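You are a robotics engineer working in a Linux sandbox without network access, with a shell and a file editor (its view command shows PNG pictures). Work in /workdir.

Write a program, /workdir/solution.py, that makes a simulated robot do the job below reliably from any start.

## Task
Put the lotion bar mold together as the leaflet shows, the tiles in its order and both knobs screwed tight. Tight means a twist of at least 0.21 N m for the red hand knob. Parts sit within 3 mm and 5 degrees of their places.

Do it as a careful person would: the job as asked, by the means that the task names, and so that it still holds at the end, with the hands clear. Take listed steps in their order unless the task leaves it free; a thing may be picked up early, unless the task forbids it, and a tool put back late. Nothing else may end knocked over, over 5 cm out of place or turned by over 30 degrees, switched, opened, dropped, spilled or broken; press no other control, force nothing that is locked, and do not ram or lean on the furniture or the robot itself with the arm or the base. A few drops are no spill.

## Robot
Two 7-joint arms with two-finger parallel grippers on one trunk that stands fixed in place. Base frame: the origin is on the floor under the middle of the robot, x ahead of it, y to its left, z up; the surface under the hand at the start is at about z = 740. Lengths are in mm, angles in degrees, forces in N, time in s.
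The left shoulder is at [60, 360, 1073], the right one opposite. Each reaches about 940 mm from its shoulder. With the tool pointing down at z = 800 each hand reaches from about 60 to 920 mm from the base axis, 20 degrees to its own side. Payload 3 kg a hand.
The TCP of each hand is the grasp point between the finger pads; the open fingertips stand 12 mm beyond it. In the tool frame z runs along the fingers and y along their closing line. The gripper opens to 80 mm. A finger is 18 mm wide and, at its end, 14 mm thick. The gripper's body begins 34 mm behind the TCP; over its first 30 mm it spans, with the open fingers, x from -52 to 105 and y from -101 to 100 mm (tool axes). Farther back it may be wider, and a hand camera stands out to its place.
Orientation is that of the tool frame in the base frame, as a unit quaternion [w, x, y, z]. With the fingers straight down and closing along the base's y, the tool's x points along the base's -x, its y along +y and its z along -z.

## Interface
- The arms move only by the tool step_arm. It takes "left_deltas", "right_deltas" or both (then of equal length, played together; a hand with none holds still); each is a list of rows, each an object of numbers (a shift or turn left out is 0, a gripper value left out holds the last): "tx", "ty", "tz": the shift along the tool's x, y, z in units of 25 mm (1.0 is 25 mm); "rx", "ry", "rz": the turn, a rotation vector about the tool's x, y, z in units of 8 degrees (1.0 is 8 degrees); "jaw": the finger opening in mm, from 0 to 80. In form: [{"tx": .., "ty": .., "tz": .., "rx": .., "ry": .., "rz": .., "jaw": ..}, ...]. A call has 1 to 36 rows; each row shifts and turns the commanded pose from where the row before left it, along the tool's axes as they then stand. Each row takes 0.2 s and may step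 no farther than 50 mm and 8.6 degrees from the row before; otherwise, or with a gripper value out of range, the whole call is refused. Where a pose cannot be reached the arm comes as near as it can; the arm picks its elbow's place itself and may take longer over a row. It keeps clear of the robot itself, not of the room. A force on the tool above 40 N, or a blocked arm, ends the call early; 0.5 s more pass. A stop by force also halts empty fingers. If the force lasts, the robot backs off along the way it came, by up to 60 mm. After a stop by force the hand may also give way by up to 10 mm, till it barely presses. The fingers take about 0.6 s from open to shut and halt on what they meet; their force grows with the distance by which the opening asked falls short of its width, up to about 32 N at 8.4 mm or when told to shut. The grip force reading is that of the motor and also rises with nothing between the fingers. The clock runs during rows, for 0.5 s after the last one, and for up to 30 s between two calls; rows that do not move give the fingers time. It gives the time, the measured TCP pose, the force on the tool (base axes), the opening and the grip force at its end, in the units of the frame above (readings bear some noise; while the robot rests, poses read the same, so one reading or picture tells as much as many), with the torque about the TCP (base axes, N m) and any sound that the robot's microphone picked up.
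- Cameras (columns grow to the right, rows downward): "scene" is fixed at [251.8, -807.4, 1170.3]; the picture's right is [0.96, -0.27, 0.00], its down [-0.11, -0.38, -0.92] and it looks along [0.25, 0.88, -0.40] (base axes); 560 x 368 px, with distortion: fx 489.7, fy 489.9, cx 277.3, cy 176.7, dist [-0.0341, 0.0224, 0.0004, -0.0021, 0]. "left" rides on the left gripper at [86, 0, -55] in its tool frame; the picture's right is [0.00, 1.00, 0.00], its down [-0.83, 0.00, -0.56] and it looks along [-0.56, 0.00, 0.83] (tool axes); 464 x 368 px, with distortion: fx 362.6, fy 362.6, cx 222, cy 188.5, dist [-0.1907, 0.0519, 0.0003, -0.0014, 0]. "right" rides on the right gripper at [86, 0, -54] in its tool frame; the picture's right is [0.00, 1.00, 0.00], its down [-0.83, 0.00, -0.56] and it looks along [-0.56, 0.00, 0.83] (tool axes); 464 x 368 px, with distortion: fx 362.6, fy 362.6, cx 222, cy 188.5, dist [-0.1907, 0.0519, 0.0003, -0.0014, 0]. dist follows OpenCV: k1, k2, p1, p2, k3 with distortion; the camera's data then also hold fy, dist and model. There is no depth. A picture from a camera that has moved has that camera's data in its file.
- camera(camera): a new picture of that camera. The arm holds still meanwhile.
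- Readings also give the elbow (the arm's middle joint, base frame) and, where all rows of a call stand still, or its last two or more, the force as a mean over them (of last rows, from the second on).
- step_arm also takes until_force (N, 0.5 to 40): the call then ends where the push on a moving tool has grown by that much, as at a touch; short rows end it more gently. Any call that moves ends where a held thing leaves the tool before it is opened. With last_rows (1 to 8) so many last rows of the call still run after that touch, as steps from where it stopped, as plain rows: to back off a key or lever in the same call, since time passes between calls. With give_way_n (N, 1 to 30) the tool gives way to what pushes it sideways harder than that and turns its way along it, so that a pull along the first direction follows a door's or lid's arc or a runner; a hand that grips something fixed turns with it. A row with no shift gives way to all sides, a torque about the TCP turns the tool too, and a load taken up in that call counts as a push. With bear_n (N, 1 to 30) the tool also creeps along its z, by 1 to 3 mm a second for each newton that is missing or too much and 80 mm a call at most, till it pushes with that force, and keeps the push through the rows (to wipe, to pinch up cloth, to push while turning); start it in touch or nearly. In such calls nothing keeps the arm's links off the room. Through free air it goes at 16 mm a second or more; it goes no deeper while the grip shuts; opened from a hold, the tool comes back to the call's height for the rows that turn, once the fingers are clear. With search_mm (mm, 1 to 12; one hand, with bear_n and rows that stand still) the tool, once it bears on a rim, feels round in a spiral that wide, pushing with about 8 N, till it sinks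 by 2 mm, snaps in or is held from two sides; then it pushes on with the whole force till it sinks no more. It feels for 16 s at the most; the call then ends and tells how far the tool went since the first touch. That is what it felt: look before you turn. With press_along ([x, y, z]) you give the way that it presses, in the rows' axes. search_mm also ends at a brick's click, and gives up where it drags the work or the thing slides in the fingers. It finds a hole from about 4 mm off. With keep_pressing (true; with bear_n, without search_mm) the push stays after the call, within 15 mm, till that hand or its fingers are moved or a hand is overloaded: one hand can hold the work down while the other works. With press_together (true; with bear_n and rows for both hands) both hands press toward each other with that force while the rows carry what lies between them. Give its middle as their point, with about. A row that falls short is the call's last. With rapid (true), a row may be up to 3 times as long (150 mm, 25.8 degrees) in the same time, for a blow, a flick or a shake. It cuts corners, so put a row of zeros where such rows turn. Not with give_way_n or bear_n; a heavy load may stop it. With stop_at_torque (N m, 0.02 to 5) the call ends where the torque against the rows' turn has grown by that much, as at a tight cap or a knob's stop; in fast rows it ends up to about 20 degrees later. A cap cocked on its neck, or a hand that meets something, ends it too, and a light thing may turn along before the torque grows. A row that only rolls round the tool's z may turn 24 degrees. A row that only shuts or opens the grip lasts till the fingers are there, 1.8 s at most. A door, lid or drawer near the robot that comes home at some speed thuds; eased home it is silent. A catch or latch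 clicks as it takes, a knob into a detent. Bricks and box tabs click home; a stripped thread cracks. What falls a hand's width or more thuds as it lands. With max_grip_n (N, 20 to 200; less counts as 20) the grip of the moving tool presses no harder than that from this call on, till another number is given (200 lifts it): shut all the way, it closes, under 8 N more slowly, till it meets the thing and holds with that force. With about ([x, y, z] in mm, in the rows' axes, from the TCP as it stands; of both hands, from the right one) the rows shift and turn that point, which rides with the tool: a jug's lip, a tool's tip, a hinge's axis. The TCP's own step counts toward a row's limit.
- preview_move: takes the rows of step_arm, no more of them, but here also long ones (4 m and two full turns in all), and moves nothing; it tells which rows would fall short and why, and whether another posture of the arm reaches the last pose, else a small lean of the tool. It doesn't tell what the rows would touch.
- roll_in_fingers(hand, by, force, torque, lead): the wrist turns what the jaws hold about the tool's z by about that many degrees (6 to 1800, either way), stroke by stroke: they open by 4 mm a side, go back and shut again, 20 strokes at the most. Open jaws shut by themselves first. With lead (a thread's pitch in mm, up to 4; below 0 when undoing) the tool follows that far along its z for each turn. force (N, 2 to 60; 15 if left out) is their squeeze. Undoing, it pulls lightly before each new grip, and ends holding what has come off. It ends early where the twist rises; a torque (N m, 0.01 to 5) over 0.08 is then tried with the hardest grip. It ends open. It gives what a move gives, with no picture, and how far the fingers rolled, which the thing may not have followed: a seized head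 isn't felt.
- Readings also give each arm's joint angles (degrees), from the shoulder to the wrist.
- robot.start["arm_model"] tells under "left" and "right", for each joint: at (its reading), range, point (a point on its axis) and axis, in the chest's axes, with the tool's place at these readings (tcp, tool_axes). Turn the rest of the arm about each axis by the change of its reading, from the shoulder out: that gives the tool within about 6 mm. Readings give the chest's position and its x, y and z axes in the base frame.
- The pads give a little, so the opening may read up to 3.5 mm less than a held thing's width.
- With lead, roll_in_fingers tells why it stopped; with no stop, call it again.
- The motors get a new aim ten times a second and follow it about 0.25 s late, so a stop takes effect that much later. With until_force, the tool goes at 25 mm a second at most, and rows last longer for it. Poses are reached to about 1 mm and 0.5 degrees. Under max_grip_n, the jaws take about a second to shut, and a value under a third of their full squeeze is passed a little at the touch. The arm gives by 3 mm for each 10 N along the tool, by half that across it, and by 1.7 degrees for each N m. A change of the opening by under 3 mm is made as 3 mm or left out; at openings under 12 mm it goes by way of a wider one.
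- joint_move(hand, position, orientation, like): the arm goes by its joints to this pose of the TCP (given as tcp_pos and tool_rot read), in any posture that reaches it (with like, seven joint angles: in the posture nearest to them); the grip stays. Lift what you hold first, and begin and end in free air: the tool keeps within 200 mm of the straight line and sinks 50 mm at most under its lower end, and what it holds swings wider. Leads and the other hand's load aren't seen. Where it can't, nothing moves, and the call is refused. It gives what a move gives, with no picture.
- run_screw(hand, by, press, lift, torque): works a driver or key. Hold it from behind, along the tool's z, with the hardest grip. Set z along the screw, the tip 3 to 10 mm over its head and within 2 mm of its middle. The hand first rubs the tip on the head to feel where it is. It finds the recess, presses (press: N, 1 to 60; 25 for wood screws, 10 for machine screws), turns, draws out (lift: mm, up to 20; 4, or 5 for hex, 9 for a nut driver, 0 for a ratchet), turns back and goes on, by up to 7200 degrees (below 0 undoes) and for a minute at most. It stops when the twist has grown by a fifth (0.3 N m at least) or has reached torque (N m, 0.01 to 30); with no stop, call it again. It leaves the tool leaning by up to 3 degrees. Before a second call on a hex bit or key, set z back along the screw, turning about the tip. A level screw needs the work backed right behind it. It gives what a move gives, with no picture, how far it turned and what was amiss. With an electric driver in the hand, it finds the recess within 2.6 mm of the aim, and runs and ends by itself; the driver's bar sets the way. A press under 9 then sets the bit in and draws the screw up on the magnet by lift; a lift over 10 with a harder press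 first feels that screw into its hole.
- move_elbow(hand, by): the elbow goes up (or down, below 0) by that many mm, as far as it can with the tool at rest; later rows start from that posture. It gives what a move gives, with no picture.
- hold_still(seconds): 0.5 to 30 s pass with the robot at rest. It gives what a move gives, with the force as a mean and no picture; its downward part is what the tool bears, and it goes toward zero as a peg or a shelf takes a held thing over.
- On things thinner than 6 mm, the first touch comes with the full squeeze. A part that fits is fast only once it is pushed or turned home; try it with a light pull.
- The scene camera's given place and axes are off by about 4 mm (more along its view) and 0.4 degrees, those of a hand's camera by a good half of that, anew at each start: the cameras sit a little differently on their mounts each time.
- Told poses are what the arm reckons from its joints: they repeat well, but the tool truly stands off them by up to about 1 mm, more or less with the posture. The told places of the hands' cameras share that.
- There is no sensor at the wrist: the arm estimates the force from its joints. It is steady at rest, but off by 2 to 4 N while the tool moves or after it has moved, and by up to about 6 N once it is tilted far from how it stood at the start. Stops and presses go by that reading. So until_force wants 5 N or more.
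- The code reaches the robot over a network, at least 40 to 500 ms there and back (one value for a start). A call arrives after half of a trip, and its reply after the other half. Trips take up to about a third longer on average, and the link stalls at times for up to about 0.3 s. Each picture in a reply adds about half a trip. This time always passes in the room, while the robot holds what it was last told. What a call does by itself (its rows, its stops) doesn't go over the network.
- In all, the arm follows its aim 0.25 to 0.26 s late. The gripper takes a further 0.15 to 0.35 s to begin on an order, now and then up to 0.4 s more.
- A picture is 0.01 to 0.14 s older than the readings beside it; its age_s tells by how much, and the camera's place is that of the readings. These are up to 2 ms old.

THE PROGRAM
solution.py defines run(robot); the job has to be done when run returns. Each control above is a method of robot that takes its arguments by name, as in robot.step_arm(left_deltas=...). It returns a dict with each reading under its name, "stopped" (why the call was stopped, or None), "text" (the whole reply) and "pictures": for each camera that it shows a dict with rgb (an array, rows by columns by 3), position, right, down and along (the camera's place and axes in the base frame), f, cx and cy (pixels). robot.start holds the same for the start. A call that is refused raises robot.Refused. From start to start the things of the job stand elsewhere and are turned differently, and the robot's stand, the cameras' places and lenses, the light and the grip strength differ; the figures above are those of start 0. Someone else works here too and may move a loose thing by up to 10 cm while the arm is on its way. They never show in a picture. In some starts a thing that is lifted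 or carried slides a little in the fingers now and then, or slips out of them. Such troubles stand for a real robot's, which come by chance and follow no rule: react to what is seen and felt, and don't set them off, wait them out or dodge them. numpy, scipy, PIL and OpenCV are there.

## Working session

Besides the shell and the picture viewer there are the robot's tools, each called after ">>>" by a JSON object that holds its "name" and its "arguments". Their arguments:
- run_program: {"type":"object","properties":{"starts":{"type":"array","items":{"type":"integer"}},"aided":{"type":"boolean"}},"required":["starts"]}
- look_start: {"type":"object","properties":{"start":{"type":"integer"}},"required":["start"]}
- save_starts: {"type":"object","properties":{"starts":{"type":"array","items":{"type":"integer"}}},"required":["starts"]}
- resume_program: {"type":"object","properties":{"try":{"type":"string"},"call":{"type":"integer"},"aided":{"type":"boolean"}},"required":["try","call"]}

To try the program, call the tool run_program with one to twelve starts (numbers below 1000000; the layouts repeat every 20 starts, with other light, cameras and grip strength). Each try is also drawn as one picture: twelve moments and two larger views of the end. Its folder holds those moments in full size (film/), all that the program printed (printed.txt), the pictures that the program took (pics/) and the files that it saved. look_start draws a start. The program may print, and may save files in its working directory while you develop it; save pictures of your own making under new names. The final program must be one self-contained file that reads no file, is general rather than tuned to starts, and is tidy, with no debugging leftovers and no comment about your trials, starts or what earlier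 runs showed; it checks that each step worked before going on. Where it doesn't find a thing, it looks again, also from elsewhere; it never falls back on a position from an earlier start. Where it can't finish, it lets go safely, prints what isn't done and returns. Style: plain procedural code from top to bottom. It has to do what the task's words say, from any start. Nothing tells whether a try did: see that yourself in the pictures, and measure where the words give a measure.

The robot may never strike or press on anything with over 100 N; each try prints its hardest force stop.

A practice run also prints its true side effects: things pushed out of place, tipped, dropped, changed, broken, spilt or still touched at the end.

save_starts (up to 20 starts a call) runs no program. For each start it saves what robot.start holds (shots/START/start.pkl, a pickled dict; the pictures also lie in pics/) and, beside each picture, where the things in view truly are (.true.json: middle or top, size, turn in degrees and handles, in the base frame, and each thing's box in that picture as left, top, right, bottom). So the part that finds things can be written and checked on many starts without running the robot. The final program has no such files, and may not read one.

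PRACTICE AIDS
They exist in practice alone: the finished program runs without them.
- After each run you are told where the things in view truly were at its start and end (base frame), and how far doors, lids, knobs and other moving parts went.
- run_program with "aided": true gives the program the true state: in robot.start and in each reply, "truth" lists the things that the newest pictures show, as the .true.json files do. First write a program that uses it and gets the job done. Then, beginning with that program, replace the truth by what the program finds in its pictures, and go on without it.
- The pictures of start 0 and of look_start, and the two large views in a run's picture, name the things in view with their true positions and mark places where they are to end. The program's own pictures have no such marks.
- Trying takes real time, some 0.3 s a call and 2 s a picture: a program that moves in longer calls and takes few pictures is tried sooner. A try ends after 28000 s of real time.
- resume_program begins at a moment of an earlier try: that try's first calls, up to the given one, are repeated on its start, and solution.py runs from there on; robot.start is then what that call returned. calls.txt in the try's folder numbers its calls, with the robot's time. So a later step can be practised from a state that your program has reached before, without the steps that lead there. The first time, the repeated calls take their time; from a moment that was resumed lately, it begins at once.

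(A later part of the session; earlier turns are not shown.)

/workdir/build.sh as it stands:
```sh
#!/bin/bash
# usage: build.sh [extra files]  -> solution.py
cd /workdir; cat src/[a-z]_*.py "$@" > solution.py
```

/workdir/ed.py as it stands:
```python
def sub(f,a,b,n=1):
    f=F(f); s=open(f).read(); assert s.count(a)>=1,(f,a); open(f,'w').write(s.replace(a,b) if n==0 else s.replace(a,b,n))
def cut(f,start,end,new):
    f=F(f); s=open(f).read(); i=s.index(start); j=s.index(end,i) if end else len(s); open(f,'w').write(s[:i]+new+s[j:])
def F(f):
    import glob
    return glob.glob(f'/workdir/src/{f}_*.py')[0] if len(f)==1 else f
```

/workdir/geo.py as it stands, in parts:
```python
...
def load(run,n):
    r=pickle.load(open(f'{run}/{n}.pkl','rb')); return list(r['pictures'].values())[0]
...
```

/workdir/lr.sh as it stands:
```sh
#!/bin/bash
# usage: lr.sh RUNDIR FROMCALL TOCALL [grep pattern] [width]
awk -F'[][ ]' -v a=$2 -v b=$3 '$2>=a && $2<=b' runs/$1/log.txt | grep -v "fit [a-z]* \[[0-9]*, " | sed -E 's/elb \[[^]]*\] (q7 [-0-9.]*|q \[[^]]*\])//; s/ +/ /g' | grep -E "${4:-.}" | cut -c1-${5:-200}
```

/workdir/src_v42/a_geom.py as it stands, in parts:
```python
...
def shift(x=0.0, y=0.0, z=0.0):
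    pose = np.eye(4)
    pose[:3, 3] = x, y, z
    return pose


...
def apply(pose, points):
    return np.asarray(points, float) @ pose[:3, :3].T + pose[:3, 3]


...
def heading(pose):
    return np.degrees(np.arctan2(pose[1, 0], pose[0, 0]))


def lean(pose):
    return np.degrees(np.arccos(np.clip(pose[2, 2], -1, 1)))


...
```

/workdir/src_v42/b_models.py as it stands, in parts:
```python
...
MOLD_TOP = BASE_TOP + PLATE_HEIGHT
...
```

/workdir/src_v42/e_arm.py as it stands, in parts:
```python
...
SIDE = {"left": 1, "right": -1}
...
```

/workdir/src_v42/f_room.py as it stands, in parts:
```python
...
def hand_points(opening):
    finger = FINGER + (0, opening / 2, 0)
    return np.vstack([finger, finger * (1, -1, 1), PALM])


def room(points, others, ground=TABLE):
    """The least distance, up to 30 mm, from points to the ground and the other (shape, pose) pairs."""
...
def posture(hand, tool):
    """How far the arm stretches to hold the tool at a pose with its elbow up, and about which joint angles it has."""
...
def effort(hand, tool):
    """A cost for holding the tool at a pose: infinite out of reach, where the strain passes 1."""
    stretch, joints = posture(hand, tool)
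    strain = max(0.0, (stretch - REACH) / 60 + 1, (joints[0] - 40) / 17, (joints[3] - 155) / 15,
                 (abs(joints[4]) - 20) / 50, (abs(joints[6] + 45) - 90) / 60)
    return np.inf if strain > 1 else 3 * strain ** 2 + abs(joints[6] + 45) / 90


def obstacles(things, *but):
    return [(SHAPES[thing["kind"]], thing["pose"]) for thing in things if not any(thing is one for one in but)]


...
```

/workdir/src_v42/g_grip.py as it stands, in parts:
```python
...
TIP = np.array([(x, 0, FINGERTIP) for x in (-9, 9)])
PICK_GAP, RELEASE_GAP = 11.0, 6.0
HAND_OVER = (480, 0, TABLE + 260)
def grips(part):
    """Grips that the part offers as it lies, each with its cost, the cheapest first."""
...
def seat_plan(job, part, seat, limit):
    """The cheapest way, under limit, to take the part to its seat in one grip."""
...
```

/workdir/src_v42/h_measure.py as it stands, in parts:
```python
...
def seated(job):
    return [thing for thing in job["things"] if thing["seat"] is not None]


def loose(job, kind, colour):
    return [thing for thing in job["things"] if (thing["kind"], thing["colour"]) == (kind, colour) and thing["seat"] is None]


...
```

>>> {"name": "resume_program", "arguments": {"try": "043_start1029", "call": 660}}

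```text
start 1029: the program ran to its end; ended at 1699 s after 87 calls; force stops 0; side effects: none; picture: runs/044_start1029/film.png
truly, at the start (base frame, mm): mold base middle [513.0, 14.0, 790.0], turned -88.0 degrees; honeycomb tile middle [517.0, 205.0, 756.0], turned -170.0 degrees; flower tile middle [452.0, 284.0, 756.0], turned -99.0 degrees; leaf tile middle [639.0, 211.0, 756.0], turned 107.0 degrees; star tile middle [447.0, 422.0, 746.0], turned 176.0 degrees; stripe tile middle [547.0, 437.0, 746.0], turned -34.0 degrees; long mold wall middle [376.0, 9.0, 772.0], turned -88.0 degrees; long mold wall middle [422.0, 10.0, 772.0], turned -88.0 degrees; mold end middle [633.0, -227.0, 769.0], turned 2.0 degrees; mold divider middle [590.0, -229.0, 769.0], turned 2.0 degrees; mold divider middle [547.0, -230.0, 769.0], turned 2.0 degrees; mold divider middle [504.0, -232.0, 769.0], turned 2.0 degrees; mold divider middle [461.0, -233.0, 769.0], turned 2.0 degrees; mold end middle [418.0, -235.0, 769.0], turned 2.0 degrees; clamp frame middle [627.0, 18.0, 766.0], turned -88.0 degrees; red hand knob middle [431.0, 221.0, 760.0], turned -88.0 degrees
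truly, at the end (base frame, mm): mold base middle [507.0, 11.0, 790.0], turned -90.0 degrees; honeycomb tile middle [507.0, 91.0, 776.0], turned 90.0 degrees; flower tile middle [507.0, 51.0, 776.0], turned -90.0 degrees; leaf tile middle [507.0, 11.0, 776.0], turned -90.0 degrees; star tile middle [507.0, -29.0, 776.0], turned 90.0 degrees; stripe tile middle [507.0, -69.0, 776.0], turned -90.0 degrees; long mold wall middle [475.0, 11.0, 786.0], turned -90.0 degrees; long mold wall middle [539.0, 11.0, 786.0], turned -90.0 degrees; mold end middle [507.0, -91.0, 789.0], turned -90.0 degrees; mold divider middle [507.0, -49.0, 789.0], turned -90.0 degrees; mold divider middle [507.0, 31.0, 789.0], turned -90.0 degrees; mold divider middle [507.0, 71.0, 789.0], turned -90.0 degrees; mold divider middle [507.0, -9.0, 789.0], turned -90.0 degrees; mold end middle [507.0, 113.0, 789.0], turned -90.0 degrees; clamp frame middle [507.0, 11.0, 812.0], turned -90.0 degrees; red hand knob middle [507.0, -122.0, 826.0], turned -147.0 degrees
The mold is put together and both knobs are tight.
```

```bash
cd /workdir; grep SLIDE runs/044_start1029/log.txt
```

```text
[710 1630s] SLIDE 8 dz 0.0 F 0.0 grip 26.2 w 31.0 stopped in row 5 (right hand): the force on the tool changed
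[713 1636s] SLIDE 11 dz 0.0 F 0.1 grip 25.8 w 31.0 stopped in row 6 (right hand): the force on the tool changed
[716 1642s] SLIDE 14 dz 0.0 F -1.5 grip 25.8 w 31.0 stopped in row 7 (right hand): the force on the tool changed
[719 1649s] SLIDE 17 dz -0.1 F -0.2 grip 26.3 w 31.0 stopped in row 8 (right hand): the force on the tool changed
[722 1655s] SLIDE 20 dz -0.1 F 0.4 grip 26.6 w 31.0 stopped in row 10 (right hand): the force on the tool change
[725 1662s] SLIDE 24 dz -2.8 F 2.2 grip 26.1 w 30.7 stopped in row 13 (right hand): the force on the tool change
[728 1670s] SLIDE 28 dz -2.8 F 2.6 grip 25.8 w 30.7 stopped in row 15 (right hand): the force on the tool change
[731 1678s] SLIDE 32 dz -2.4 F 1.4 grip 25.5 w 30.7 stopped in row 15 (right hand): the force on the tool change
[734 1684s] SLIDE step 1.3 dz 0.0 F 2.4
[735 1684s] SLIDE step 2.6 dz 0.0 F 6.1
[736 1685s] SLIDE step 3.9 dz 0.0 F 10.3
[737 1686s] SLIDE step 5.2 dz 0.0 F 11.8
[738 1687s] SLIDE step 6.5 dz -0.1 F 14.4
[739 1688s] SLIDE step 7.8 dz -0.1 F 17.4
[740 1689s] SLIDE step 9.1 dz -1.2 F 19.4
[741 1690s] SLIDE step 10.4 dz -2.4 F 19.1
[742 1691s] SLIDE step 11.7 dz -2.7 F 21.7
```

```bash
cd /workdir; ./build.sh dev_log.py; ./lr.sh 042_start99 30 50 "FOUND|FALLEN|INSPECT" 700; ./lr.sh 042_start101 345 410 "CHOOSE|DRAG|PRESS|INSPECT|FOUND" 260; cat t_why.py | head -40
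```

```text
[41 54s] FOUND dark frame [685 -42 762]; pale wall [479 -39 750]; pale wall [433 -39 750]; teal end [ 463 -285 750]; pale divider [ 635 -286 750]; pale divider [ 549 -285 750]; pale divider [ 592 -286 750]; pale divider [ 506 -285 750]; red knob [439 152 752]; red knob [497 170 751]; yellow tile [565 197 752]; orange tile [502 365 743]; pink tile [560 273 754]; purple tile [680 360 745]; green tile [654 145 752]
[41 54s] FALLEN_POSE end teal <[ 686.1 -290.5 743.5] h87.0 l0.0> -> [<[ 681.2 -287.6 748.1] h88.4 l2.6> 0.89] (3.1s)
[41 54s] FALLEN_POSE end teal <[ 667.1 -284.3 776.5] h87.0 l0.0> -> [<[ 680.9 -287.5 748.1] h88.4 l2.3> 0.88] (3.3s)
[41 54s] FALLEN_POSE end teal <[ 694.6 -361.8 743.5] h104.3 l0.0> -> [<[ 683.6 -288.2 751. ] h87.7 l8.3> 0.87] (3.3s)
[49 90s] INSPECT teal end <[ 677.4 -286.1 751.7] h89.2 l0.0> -> True (0.6s)
[49 90s] FIND_FALLEN end teal -> True (10.9s)
[347 690s] CHOOSE -> None (0.2s)
[347 690s] DRAG_PLAN dark frame <[775. 139.8 762.2] h90.3 l0.0> <[ 0. 0. 58.] h0.0 l0.0> [0. 0. 0.] -> DRAG dark frame <[775. 139.8 762.2] h90.3 l0.0> left <[746.4 141.8 782.2] h90.3 l180.0> [-15. -0.08 0. ] (0.8s)
[358 719s] PRESS left <[746.4 141.8 782.2] h90.3 l180.0> 12 8 [-15. -0.08 0. ] -> None (0.1s)
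[399 786s] FOUND dark frame [761 137 762]; red knob [587 350 748]; red knob [487 335 745]
[403 799s] INSPECT dark frame <[761.7 138. 762.1] h87.4 l0.0> -> True (0.6s)
[403 799s] CHOOSE -> PLAN dark frame <[761.7 138. 762.1] h87.4 l0.0> left cost 10.3 grip <[ 36. -33. 16.7] h-0.0 l180.0> w12 tilt None seat <[ 0. 0. 58.] h180.0 l0.0> (0.2s)
from dv import *
def culprit(tool,opening,things):
    pts=apply(shift(z=2)@tool,hand_points(opening))
    return min([(round(room(pts,obstacles([t]),0),1),t['kind'],t['pose'][:3,3].round().tolist()) for t in things])
job=state('runs/031_start1014',463); part=loose(job,'frame','dark')[0]; print(part['pose'][:3,3],job['base']['pose'][:3,3])
part['pose']=flat_pose(678.3,113.7,763.1,83.2); rest=[t for t in job['things'] if t is not part]
seen=set()
for g in grips(part)[:60]:
    s=part['pose']@g['grip']; k=(tuple(s[:3,3].round()),round(lean(s)))
    if lean(s)>170: print(round(g['cost'],1),k,round(heading(s)),[round(effort(h,s),1) for h in SIDE],culprit(s,23,rest))
job=state('runs/031_start1009',441); rest=[t for t in job['things'] if not(t['kind']=='divider' and t['seat'] is None)]
F=[f for f in fits('runs/031_start1009') if f[0]==[142,143]]; A=max(F,key=lambda f:f[3][1])[3][0]
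F=[f for f in fits('runs/031_start1009') if f[0]==[144,145]]; B=max(F,key=lambda f:f[3][1])[3][0]
pickle.dump((A,B),open('tmp/AB.pkl','wb'))
for P,Q in ((A,B),(B,A)):
    part=new_thing('divider',P,'pale'); print(apply(P,MIDDLE['divider']),lean(P),P[2,:3]); 
    for along in (0,-18,18,-40,40):
        out=[]
        for about,askew,tilt in itertools.product((turn(),turn(z=180)),(0,1),(0,1)):
            s=P@edge_grip(part,about,along*about[0,0],askew,tilt,1.5)[0]
            out.append((culprit(s,49,rest+[new_thing('divider',Q,'pale')])[:2],round(min(effort(h,s) for h in SIDE),1)))
        print(along,sorted(out)[-3:])
```

```bash
cd /workdir && cat > t_fr.py <<'EOF'
from dv import *
def culprit(tool,opening,things):
    pts=apply(shift(z=2)@tool,hand_points(opening))
    return min([(round(room(pts,obstacles([t]),0),1),t['kind'],t['pose'][:3,3].round().tolist()) for t in things])
for run in sorted(glob.glob('runs/0[2-4]*_start*')):
    s=int(run.split('start')[1])
    if s%20 not in (1,7) or run<'runs/030': continue
    for f in sorted(glob.glob(run+'/state*.pkl')):
        c,job=pickle.load(open(f,'rb'))
        if len(seated(job))==14:
            part=loose(job,'frame','dark')[0]; rest=[t for t in job['things'] if t is not part]
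            p=seat_plan(job,part,shift(z=MOLD_TOP),25)
            print(run,c,part['pose'][:3,3],job['base']['pose'][:3,3],'leaflet',job['things'][0]['pose'][:3,3],p and (round(p['cost'],1),p['arm']['hand'],p['grip'][:3,3],lean(p['grip'])))
            if p is None:
                for g in grips(part)[:120]:
                    s=part['pose']@g['grip']
                    if effort('left',s)<np.inf or lean(s)>179: print(round(g['cost'],1),s[:3,3].round(),round(lean(s)),round(heading(s)),[round(effort(h,s),1) for h in SIDE],round(posture('left',s)[0]),culprit(s,23,rest))
            break
EOF
python t_fr.py | head -60
```

```text
runs/030_start81 349 [776.19 140.1  761.4 ] [661.79 139.38 750.5 ] leaflet [856.87 140.42 739.56] (np.float64(4.3), 'left', array([36.  , 33.  , 15.25]), np.float64(180.0))
runs/030_start87 412 [776.63 139.02 760.37] [658.1  136.16 750.5 ] leaflet [855.6  139.41 739.56] (np.float64(4.6), 'left', array([36.  , 33.  , 15.25]), np.float64(180.0))
runs/042_start101 347 [774.95 139.77 762.2 ] [662.82 139.64 750.5 ] leaflet [856.09 139.51 739.56] None
1.2 [808. 104. 776.] 180 -90 [inf, inf] 708 (np.float64(-9.8), 'leaflet', [856.0, 140.0, 740.0])
1.2 [808. 176. 776.] 180 90 [np.float64(2.3), inf] 688 (np.float64(-9.5), 'leaflet', [856.0, 140.0, 740.0])
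1.2 [742. 104. 776.] 180 -90 [inf, inf] 647 (np.float64(1.2), 'wall', [695.0, 140.0, 764.0])
1.2 [742. 176. 776.] 180 90 [np.float64(0.3), inf] 625 (np.float64(0.7), 'wall', [695.0, 140.0, 764.0])
2.8 [808. 104. 777.] 180 -90 [inf, inf] 708 (np.float64(-9.0), 'leaflet', [856.0, 140.0, 740.0])
2.8 [808. 176. 777.] 180 90 [np.float64(2.2), inf] 688 (np.float64(-8.8), 'leaflet', [856.0, 140.0, 740.0])
2.8 [742. 104. 777.] 180 -90 [inf, inf] 647 (np.float64(1.2), 'wall', [695.0, 140.0, 764.0])
2.8 [742. 176. 777.] 180 90 [np.float64(0.3), inf] 625 (np.float64(0.7), 'wall', [695.0, 140.0, 764.0])
3.3 [808. 178. 777.] 172 90 [np.float64(1.9), inf] 682 (np.float64(-10.4), 'leaflet', [856.0, 140.0, 740.0])
3.3 [742. 177. 777.] 172 90 [np.float64(0.4), inf] 619 (np.float64(0.6), 'wall', [695.0, 140.0, 764.0])
4.4 [808. 175. 778.] 172 90 [np.float64(2.8), inf] 695 (np.float64(-10.3), 'leaflet', [856.0, 140.0, 740.0])
4.4 [742. 105. 778.] 172 -90 [np.float64(4.4), inf] 639 (np.float64(-0.5), 'divider', [663.0, 120.0, 770.0])
4.4 [742. 174. 778.] 172 90 [np.float64(0.2), inf] 633 (np.float64(-1.0), 'divider', [663.0, 160.0, 770.0])
4.4 [808. 104. 779.] 180 -90 [inf, inf] 708 (np.float64(-8.3), 'leaflet', [856.0, 140.0, 740.0])
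4.4 [808. 176. 779.] 180 90 [np.float64(2.2), inf] 688 (np.float64(-8.0), 'leaflet', [856.0, 140.0, 740.0])
4.4 [742. 104. 779.] 180 -90 [inf, inf] 647 (np.float64(1.3), 'wall', [695.0, 140.0, 764.0])
4.4 [742. 176. 779.] 180 90 [np.float64(0.3), inf] 624 (np.float64(0.8), 'wall', [695.0, 140.0, 764.0])
5.0 [808. 178. 779.] 172 90 [np.float64(1.9), inf] 682 (np.float64(-9.6), 'leaflet', [856.0, 140.0, 740.0])
5.0 [742. 178. 779.] 172 90 [np.float64(0.4), inf] 619 (np.float64(0.6), 'wall', [695.0, 140.0, 764.0])
5.7 [808. 106. 778.] 165 -90 [np.float64(4.1), inf] 695 (np.float64(-12.2), 'leaflet', [856.0, 140.0, 740.0])
5.7 [742. 105. 778.] 165 -90 [np.float64(3.4), inf] 633 (np.float64(-1.9), 'divider', [663.0, 120.0, 770.0])
5.7 [742. 174. 778.] 165 90 [np.float64(0.2), inf] 643 (np.float64(-2.0), 'divider', [663.0, 160.0, 770.0])
6.0 [808. 175. 779.] 172 90 [np.float64(2.8), inf] 695 (np.float64(-9.6), 'leaflet', [856.0, 140.0, 740.0])
6.0 [742. 105. 779.] 172 -90 [np.float64(4.4), inf] 638 (np.float64(-0.7), 'divider', [663.0, 120.0, 770.0])
6.0 [742. 174. 779.] 172 90 [np.float64(0.2), inf] 633 (np.float64(-1.0), 'divider', [663.0, 160.0, 770.0])
7.2 [808. 106. 778.] 158 -90 [np.float64(3.6), inf] 691 (np.float64(-14.1), 'leaflet', [856.0, 140.0, 740.0])
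7.2 [742. 105. 778.] 158 -90 [np.float64(2.6), inf] 631 (np.float64(-2.2), 'wall', [695.0, 140.0, 764.0])
7.2 [742. 174. 778.] 158 90 [np.float64(0.3), inf] 654 (np.float64(-2.3), 'wall', [695.0, 140.0, 764.0])
7.3 [808. 106. 779.] 165 -90 [np.float64(4.0), inf] 694 (np.float64(-11.4), 'leaflet', [856.0, 140.0, 740.0])
7.3 [742. 106. 779.] 165 -90 [np.float64(3.4), inf] 633 (np.float64(-2.0), 'divider', [663.0, 120.0, 770.0])
7.3 [742. 173. 779.] 165 90 [np.float64(0.2), inf] 643 (np.float64(-1.9), 'divider', [663.0, 160.0, 770.0])
runs/043_start1027 347 [774.   140.11 762.2 ] [660.89 138.35 750.5 ] leaflet [853.92 140.41 739.56] (np.float64(4.4), 'left', array([36.  , 33.  , 13.75]), np.float64(180.0))
```

```bash
cd /workdir && python - <<'EOF'
from ed import *
sub('g','PICK_GAP, RELEASE_GAP = 11.0, 6.0','PICK_GAP, RELEASE_GAP = 8.5, 6.0')
EOF
python ev.py runs/029_start1004 | cut -c1-900; grep -n "INSPECT.*tile" runs/029_start1004/log.txt | cut -c1-140 | tail -12; ./lr.sh 029_start1004 190 260 "look" 60 | tr '\n' ' '
```

```text
== runs/029_start1004 Not done: still to be fitted and screwed down: pink tile, orange tile, wall, wall, end, end, divider, divider, divider, divider, clamp frame, knob, knob.
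   [41] tile yellow: plan(l c2.4 t0 w54) DROP(77)@55v15 LOST@55v15 plan(l c2.3 t0 w54) bear(0,0,-3)@75v21 push0
   [108] tile green: plan(l c2.2 t0 w54) DROP(120)@122v35 LOST@122v35 INSPECT-no@127v37 survey@167v49(14) plan(l c2.1 t0 w54) push0
   [192] tile pink: plan(l c4.9 t0 w54) {heard: thud}@205 DROP(117)@206v61 LOST@206v61 INSPECT-no@211v63 survey@251v75(13) plan(l c2.5 t0 w54) bear(1,-0,0)@270v81 search(3,0,0)@271v81 push5 bear(0,-0,0)@279v83 search(2,0,-0)@280v83 push5 bear(0,0,0)@288v85 search(-0,-3,0)@289v85 push5 setdown@295 plan(l c3.5 t0 w54) bear(1,-1,0)@319v94 search(0,-3,0)@320v94 push6 bear(-0,0,0)@328v96 search(3,0,0)@329v96 push5 bear(0,-0,0)@337v98 search(-0,-3,0)@338v98 push5 setdown@344 plan(l c5.5 t0 w54) bear(-0,0,-0)@368v107 search(0,-3,0)@369v107 push6 bear(0,-0,-0)@377v109 search(-0,-3,-0)@378v109 push5 bear(0,-0,0)@386v111 search(-1,-3,0)@387v111 push5 setdown@393 plan(l c7.5 t0 w54) bear(0,-0,0)@417v120 search(3,0,0)@418v120 push5 bear(0,-0,-0)@426v122 search(-0,-3,0)@427v122 push5 bear(0,-0,-0)@435v124 search(3,-0,-0)@436v124 push5 setdown@442 plan(l c9.5 t0 w54) bear(0,-1,0)@466v133 search(3,-0,-
405:[255 377s] INSPECT  pink tile <[573.4 411.5 740. ] h60.2 l0.0> -> True (1.1s)
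498:[304 492s] INSPECT  pink tile <[598.2 255.2 750.9] h30.1 l0.0> -> True (0.9s)
592:[353 606s] INSPECT  pink tile <[596.9 256.1 750.8] h30.1 l0.0> -> True (1.0s)
686:[402 719s] INSPECT  pink tile <[598.4 255.6 750.8] h30.1 l0.0> -> True (0.9s)
780:[451 833s] INSPECT  pink tile <[597.5 256.  750.6] h30.1 l0.0> -> True (0.9s)
874:[500 949s] INSPECT  pink tile <[597.9 256.2 751. ] h30.4 l0.0> -> True (1.0s)
968:[549 1066s] INSPECT  pink tile <[598.1 255.6 750.5] h30.3 l0.0> -> True (0.9s)
1062:[598 1183s] INSPECT  pink tile <[597.6 256.  750.8] h30.4 l0.0> -> True (0.9s)
1105:[623 1227s] INSPECT  pink tile <[577.6 253.6 750.7] h30.0 l0.0> -> True (0.9s)
1149:[649 1274s] INSPECT  pink tile <[519.4 251.6 750.6] h149.9 l0.0> -> True (0.9s)
1255:[709 1409s] INSPECT  pink tile <[517.6 252.1 750.6] h150.1 l0.0> -> True (1.1s)
1360:[768 1543s] INSPECT  pink tile <[516.  251.9 750.6] h150.4 l0.0> -> True (1.1s)
[190 280s] look 56 [192 283s] look 57 [194 287s] look 58 [196 290s] look 59 [198 296s] look 60 [201 299s] look 61 [209 312s] look 62 [211 315s] look 63 [215 321s] look 64 [218 324s] look 65 [221 327s] look 66 [224 330s] look 67 [227 332s] look 68 [232 338s] look 69 [235 341s] look 70 [238 345s] look 71 [241 348s] look 72 [244 352s] look 73 [249 359s] look 74 [251 362s] look 75 [253 374s] look 76 [255 377s] look 77 [257 379s] look 78 [260 382s] look 79 
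```

```bash
cd /workdir && cat build.sh && wc -l src/* && ls runs | tail -5
```

```text
#!/bin/bash
# usage: build.sh [extra files]  -> solution.py
cd /workdir; cat src/[a-z]_*.py "$@" > solution.py
   75 src/a_geom.py
  193 src/b_models.py
  186 src/c_fit.py
  237 src/d_find.py
   71 src/e_arm.py
  146 src/f_room.py
  208 src/g_grip.py
  338 src/h_measure.py
  389 src/i_job.py
 1843 total
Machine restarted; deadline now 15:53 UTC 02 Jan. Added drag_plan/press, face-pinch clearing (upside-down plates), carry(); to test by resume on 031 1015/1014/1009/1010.
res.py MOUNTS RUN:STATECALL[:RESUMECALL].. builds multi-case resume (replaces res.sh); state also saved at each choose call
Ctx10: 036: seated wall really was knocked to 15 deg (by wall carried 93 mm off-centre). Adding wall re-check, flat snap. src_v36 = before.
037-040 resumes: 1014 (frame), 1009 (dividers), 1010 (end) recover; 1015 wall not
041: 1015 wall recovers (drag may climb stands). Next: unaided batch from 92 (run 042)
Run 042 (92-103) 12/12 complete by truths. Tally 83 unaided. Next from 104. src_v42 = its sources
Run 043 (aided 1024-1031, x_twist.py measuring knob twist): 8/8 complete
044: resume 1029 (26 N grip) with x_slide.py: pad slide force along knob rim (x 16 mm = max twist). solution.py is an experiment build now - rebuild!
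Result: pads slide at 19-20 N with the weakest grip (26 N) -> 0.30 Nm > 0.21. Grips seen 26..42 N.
043_start1028
043_start1029
043_start1030
043_start1031
044_start1029
```

```bash
cd /workdir && cat src/a_geom* src/b_models*
```

```text
"""Puts the lotion bar mold together: tiles, walls, ends, dividers, clamp frame, knobs.

Lengths are in mm and angles in degrees. A pose is a 4 x 4 matrix. Every part is
found by its colour, and measured by fitting its edges to the hand cameras' pictures.
"""
import itertools

import cv2
import numpy as np
from scipy import ndimage
from scipy.spatial.transform import Rotation


# ---------------------------------------------------------------- poses

def shift(x=0.0, y=0.0, z=0.0):
    pose = np.eye(4)
    pose[:3, 3] = x, y, z
    return pose


def turn(x=0.0, y=0.0, z=0.0):
    """The pose that turns by this rotation vector."""
    pose = np.eye(4)
    pose[:3, :3] = Rotation.from_rotvec([x, y, z], degrees=True).as_matrix()
    return pose


def inverse(pose):
    back = np.eye(4)
    back[:3, :3] = pose[:3, :3].T
    back[:3, 3] = -pose[:3, :3].T @ pose[:3, 3]
    return back


def apply(pose, points):
    return np.asarray(points, float) @ pose[:3, :3].T + pose[:3, 3]


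def rotation_vector(pose):
    return Rotation.from_matrix(pose[:3, :3]).as_rotvec(degrees=True)


def difference(pose, other):
    """Shift and turn that lead from other to pose, in base axes."""
    return np.r_[pose[:3, 3] - other[:3, 3], rotation_vector(pose @ inverse(other))]


def nudged(pose, step):
    """The pose shifted and turned about its own origin, in base axes."""
    moved = turn(*step[3:]) @ pose
    moved[:3, 3] = pose[:3, 3] + step[:3]
    return moved


def heading(pose):
    return np.degrees(np.arctan2(pose[1, 0], pose[0, 0]))


def lean(pose):
    return np.degrees(np.arccos(np.clip(pose[2, 2], -1, 1)))


def wrapped(angle, period=360.0):
    return (angle + period / 2) % period - period / 2


def flat_pose(x, y, z, yaw):
    return shift(x, y, z) @ turn(z=yaw)


def length(vector):
    return float(np.linalg.norm(vector))


# ---------------------------------------------------------------- the parts' shapes
# A shape holds points on its edges, the edges' directions, and boxes that fill it.
# Its origin is the middle of its underside, its x runs along its length.

BASE_TOP = 20.0
STUD_AT, STUD_TOP = 133.0, 79.0
PITCH = 40.0
WALL_AT, WALL_FOOT, WALL_HEIGHT = 32.0, 14.0, 44.0
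END_AT = 102.0
PLATE_HEIGHT = 38.0
MOLD_TOP = BASE_TOP + PLATE_HEIGHT
FRAME_THICK, WINDOW = 8.0, (200, 54)
TILE_THICK = 12.0
FINGERTIP = 12.0
# length, thickness and height of the parts that stand on edge
PLATES = {"wall": (236, 8, WALL_HEIGHT), "end": (92, 8, PLATE_HEIGHT), "divider": (92, 4, PLATE_HEIGHT)}
MIDDLE = {"tile": (0, 0, 6), "knob": (0, 0, 11), "wall": (0, 0, 22), "end": (0, 0, 19), "divider": (0, 0, 19),
          "frame": (0, 0, 4)}


def line(start, end, spacing=2.0, facing=(0, 0, 0), also=(0, 0, 0), margin=1.0):
    """Points on a straight edge; it counts only when seen from the sides facing and also."""
    start, end = np.array(start, float), np.array(end, float)
    size = length(end - start)
    along = (end - start) / size
    count = max(1, int(round((size - 2 * margin) / spacing)))
    steps = margin + (np.arange(count) + 0.5) * (size - 2 * margin) / count
    return np.c_[start + steps[:, None] * along, np.tile(np.r_[along, facing, also], (count, 1))]


def outline(corners, spacing=2.0):
    return [line(a, b, spacing) for a, b in zip(corners, corners[1:] + corners[:1])]


def rectangle(x0, x1, y0, y1, z, spacing=2.0):
    return outline([(x0, y0, z), (x1, y0, z), (x1, y1, z), (x0, y1, z)], spacing)


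def bevelled(x0, x1, y0, y1, z, bevel, spacing=2.0):
    """The outline of a top with bevelled edges: a bevel's foot where it is seen, else its head."""
    edges = []
    for inset, height, side in ((0, z - bevel, 1), (bevel, z, -1)):
        a, b, c, d = x0 + inset, x1 - inset, y0 + inset, y1 - inset
        edges += [line((a, y, height), (b, y, height), spacing, (0, side * s, side)) for y, s in ((c, -1), (d, 1))]
        edges += [line((x, c, height), (x, d, height), spacing / 2, (side * s, 0, side)) for x, s in ((a, -1), (b, 1))]
    return edges


def uprights(x0, x1, y0, y1, z0, z1, spacing=2.0):
    return [line((x, y, z0), (x, y, z1), spacing) for x in (x0, x1) for y in (y0, y1)]


def circle(x, y, z, radius, count):
    a = np.arange(count) * 2 * np.pi / count
    return [np.c_[x + radius * np.cos(a), y + radius * np.sin(a), z + 0 * a, -np.sin(a), np.cos(a), 0 * a]]


def column(x, radius, lobes, low, high):
    """The upright outlines, the lower rim and the upper rim of a round body with six lobes of that size."""
    a, up = np.arange(60) * np.pi / 30, np.array([0, 0, 1.0])
    rim = (radius + lobes * np.cos(6 * a))[:, None] * np.c_[np.cos(a), np.sin(a), 0 * a] + (x, 0, 0)
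    along = np.roll(rim, -1, 0) - np.roll(rim, 1, 0)
    along /= np.linalg.norm(along, axis=1)[:, None]
    out = np.cross(along, up)
    sides = [line(point + low * up, point + high * up, 2.0, side * before, -side * after) for side in (-1, 1)
             for point, before, after in zip(rim, out + np.roll(out, 1, 0), out + np.roll(out, -1, 0))]
    rims = [[np.c_[rim + z * up, along, out], np.c_[rim + z * up, along, way + 0.4 * out, -out]]
            for z, way in ((low, -up), (high, up))]
    return sides, *rims


def lattice(boxes, inset):
    """Points about 4 mm apart, fewer in large boxes, that fill the boxes up to inset from their faces."""
    points = [np.zeros((0, 3))]
    for box in boxes:
        axes = [np.linspace(low + inset, high - inset, int(min(60, 2 + (high - low) // 4.5))) for low, high in box]
        points.append(np.stack(np.meshgrid(*axes), -1).reshape(-1, 3))
    return np.vstack(points)


def shape(edges, boxes, margin=0.9):
    """Edges of other things that lie behind the shape, or within margin of that, count as hidden."""
    samples = np.vstack([np.zeros((0, 12))] + [np.pad(edge, ((0, 0), (0, 12 - edge.shape[1]))) for edge in edges])
    return {"points": samples[:, :3], "along": samples[:, 3:6], "facing": samples[:, 6:9], "also": samples[:, 9:],
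            "boxes": np.array(boxes, float).reshape(-1, 3, 2), "margin": margin}


def base_shape():
    edges = rectangle(-150.1, 150.1, -50.1, 50.1, BASE_TOP, 3) + [line((-100, -43, BASE_TOP), (100, -43, BASE_TOP), 3)]
    for i in range(-2, 3):
        edges += bevelled(i * PITCH - 7.1, i * PITCH + 7.1, -18.1, 18.1, BASE_TOP + 5, 2.0)
    boxes = [(-150, 150, -50, 50, 0, BASE_TOP)]
    for x in (-STUD_AT, STUD_AT):
        edges += column(x, 4, 0, MOLD_TOP, STUD_TOP - 1)[0]
        boxes += [(x - a, x + a, -b, b, BASE_TOP, STUD_TOP) for a, b in ((3.5, 1.9), (1.9, 3.5))]
    return shape(edges, boxes)


def tile_shape():
    """A tile's edges are rounded, so they count only where they make its outline."""
    half, middle, edges = np.array([27, 17, TILE_THICK / 2]) - 0.2, np.array([0, 0, TILE_THICK / 2]), []
    for (first, second, along), a, b in itertools.product(itertools.permutations(np.eye(3)), (-1, 1), (-1, 1)):
        centre = middle + half * (a * first + b * second)
        edges.append(line(centre - half * along, centre + half * along, 2.0, a * first, -b * second))
    return shape(edges, [np.c_[middle - half, middle + half].ravel()])


def wall_shape():
    ends = [-118, -106.3, -97.7, -62.3, -57.7, -22.3, -17.7]
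    ends += [-x for x in reversed(ends)]
    top, notch = WALL_HEIGHT - 1, 25.3
    edges, boxes = rectangle(-118, 118, -4, 4, 0.6, 3), [(-118, 118, -4, 4, 0.6, notch)]
    for x0, x1 in zip(ends[::2], ends[1::2]):
        edges += bevelled(x0, x1, -4, 4, WALL_HEIGHT, 1.0, 2.5) + uprights(x0, x1, -4, 4, notch, top, 3)
        boxes.append((x0, x1, -4, 4, notch, top))
    edges += [line((x0, y, notch), (x1, y, notch)) for x0, x1 in zip(ends[1::2], ends[2::2]) for y in (-4, 4)]
    return shape(edges + uprights(-118, 118, -4, 4, 1, notch), boxes)


def plate_shape(thickness):
    """Seen end on, only the short edges tell where a plate is along its length, so they get many points."""
    half = thickness / 2
    edges = [line((-46, y, PLATE_HEIGHT), (46, y, PLATE_HEIGHT), 3) for y in (-half, half)]
    for side, (x, z, seen) in itertools.product((-1, 1), ((46, 1, 1), (46, PLATE_HEIGHT - 0.7, 1), (45.3, PLATE_HEIGHT, -1))):
        edges.append(line((side * x, -half, z), (side * x, half, z), thickness / 20, (side * seen, 0, seen), margin=0.7))
    edges += uprights(-46, 46, -half, half, 1, PLATE_HEIGHT, 3)
    boxes = [(-46, 46, -half, half, 21, PLATE_HEIGHT)]
    for x0, x1 in ((-46, -36.5), (-27.5, 27.5), (36.5, 46)):
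        edges += [line((x0, y, 0.5), (x1, y, 0.5)) for y in (-half, half)]
        boxes.append((x0, x1, -half, half, 0.5, 21))
    for x0, x1 in ((-36.5, -27.5), (27.5, 36.5)):
        edges += uprights(x0, x1, -half, half, 2, 21)
        edges += [line((x0, y, 21), (x1, y, 21)) for y in (-half, half)]
    return shape(edges, boxes)


def frame_shape():
    edges = rectangle(-148, 148, -39, 39, FRAME_THICK, 3) + rectangle(-148, 148, -39, 39, 0, 3)
    edges += rectangle(-100, 100, -27, 27, FRAME_THICK, 3) + rectangle(-100, 100, -27, 27, 0, 3)
    for x in (-STUD_AT, STUD_AT):
        edges += circle(x, 0, FRAME_THICK, 4.5, 20)
    boxes = [(-148, -100, -39, 39), (100, 148, -39, 39), (-100, 100, -39, -27), (-100, 100, 27, 39)]
    return shape(edges, [box + (0, FRAME_THICK) for box in boxes])


def knob_shape():
    boss, foot, _ = column(0, 8.9, 0, 0, 6)
    edges = sum(column(0, 15.45, 0.88, 7.4, 17.4), []) + boss + [rim[::2] for rim in foot]
    head = [(-x, x, -y, y, 7.7, 17.1) for x, y in ((14.2, 4), (12, 8), (7.8, 11.8), (3, 13.9))]
    return shape(edges, head + [(-6.2, 6.2, -6.2, 6.2, 0.3, 7.7)])


def joined(pairs):
    """One shape out of (shape, pose) pairs."""
    edges = [np.hstack([apply(pose, form["points"])] + [form[key] @ pose[:3, :3].T for key in ("along", "facing", "also")])
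             for form, pose in pairs]
    corners = [apply(pose, list(itertools.product(*box))) for form, pose in pairs for box in form["boxes"]]
    return shape(edges, [np.c_[points.min(0), points.max(0)] for points in corners])


def finger_shape(opening):
    """Both fingers in the tool frame."""
    half = opening / 2
    boxes = []
    for side in (-1, 1):
        boxes.append((-10, 10, *sorted((side * (half + 1.4), side * (half + 16))), -9, 12.5))
        boxes.append((-12, 12, *sorted((side * (half + 4), side * (half + 28))), -34, -3))
    return shape([], boxes)


def finger_marks(opening):
    """Edges on the fingers' sides that face the camera, in the tool frame."""
    marks = (((9.15, -6), (9.1, 8)), ((14.15, -6), (14.05, 8)), ((0, 8.5), (13, 8.5)), ((0, -6.5), (9, -6.5)),
             ((7.6, -7), (0.3, -14.4)))
    return shape([line((9, side * (opening / 2 + y0), z0), (9, side * (opening / 2 + y1), z1), 0.6)
                  for side in (-1, 1) for (y0, z0), (y1, z1) in marks], [])


SHAPES = {"base": base_shape(), "tile": tile_shape(), "wall": wall_shape(), "end": plate_shape(8.0),
          "divider": plate_shape(4.0), "frame": frame_shape(), "knob": knob_shape(),
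          "board": shape([], [(-330, 330, -161, 161, -10, 0)], -1.5), "leaflet": shape([], [(-220, 220, 0, 315, -120, 0)]),
          "frame stand": shape([], [(x - 6, x + 6, -46, 46, -12, 0) for x in (-80, 80)]),
          "wall stand": shape([], [(x - 14, x + 14, -13, 13, 0, 10) for x in (-75, 75)]),
          "end stand": shape([], [(-22, 22, -13, 13, 0, 10)]), "divider stand": shape([], [(-22, 22, -11, 11, 0, 10)])}
for form in SHAPES.values():
    form["inner"] = lattice(form["boxes"], 1.5)


def bottom(kind, pose):
    return apply(pose, SHAPES[kind]["points"])[:, 2].min()
```

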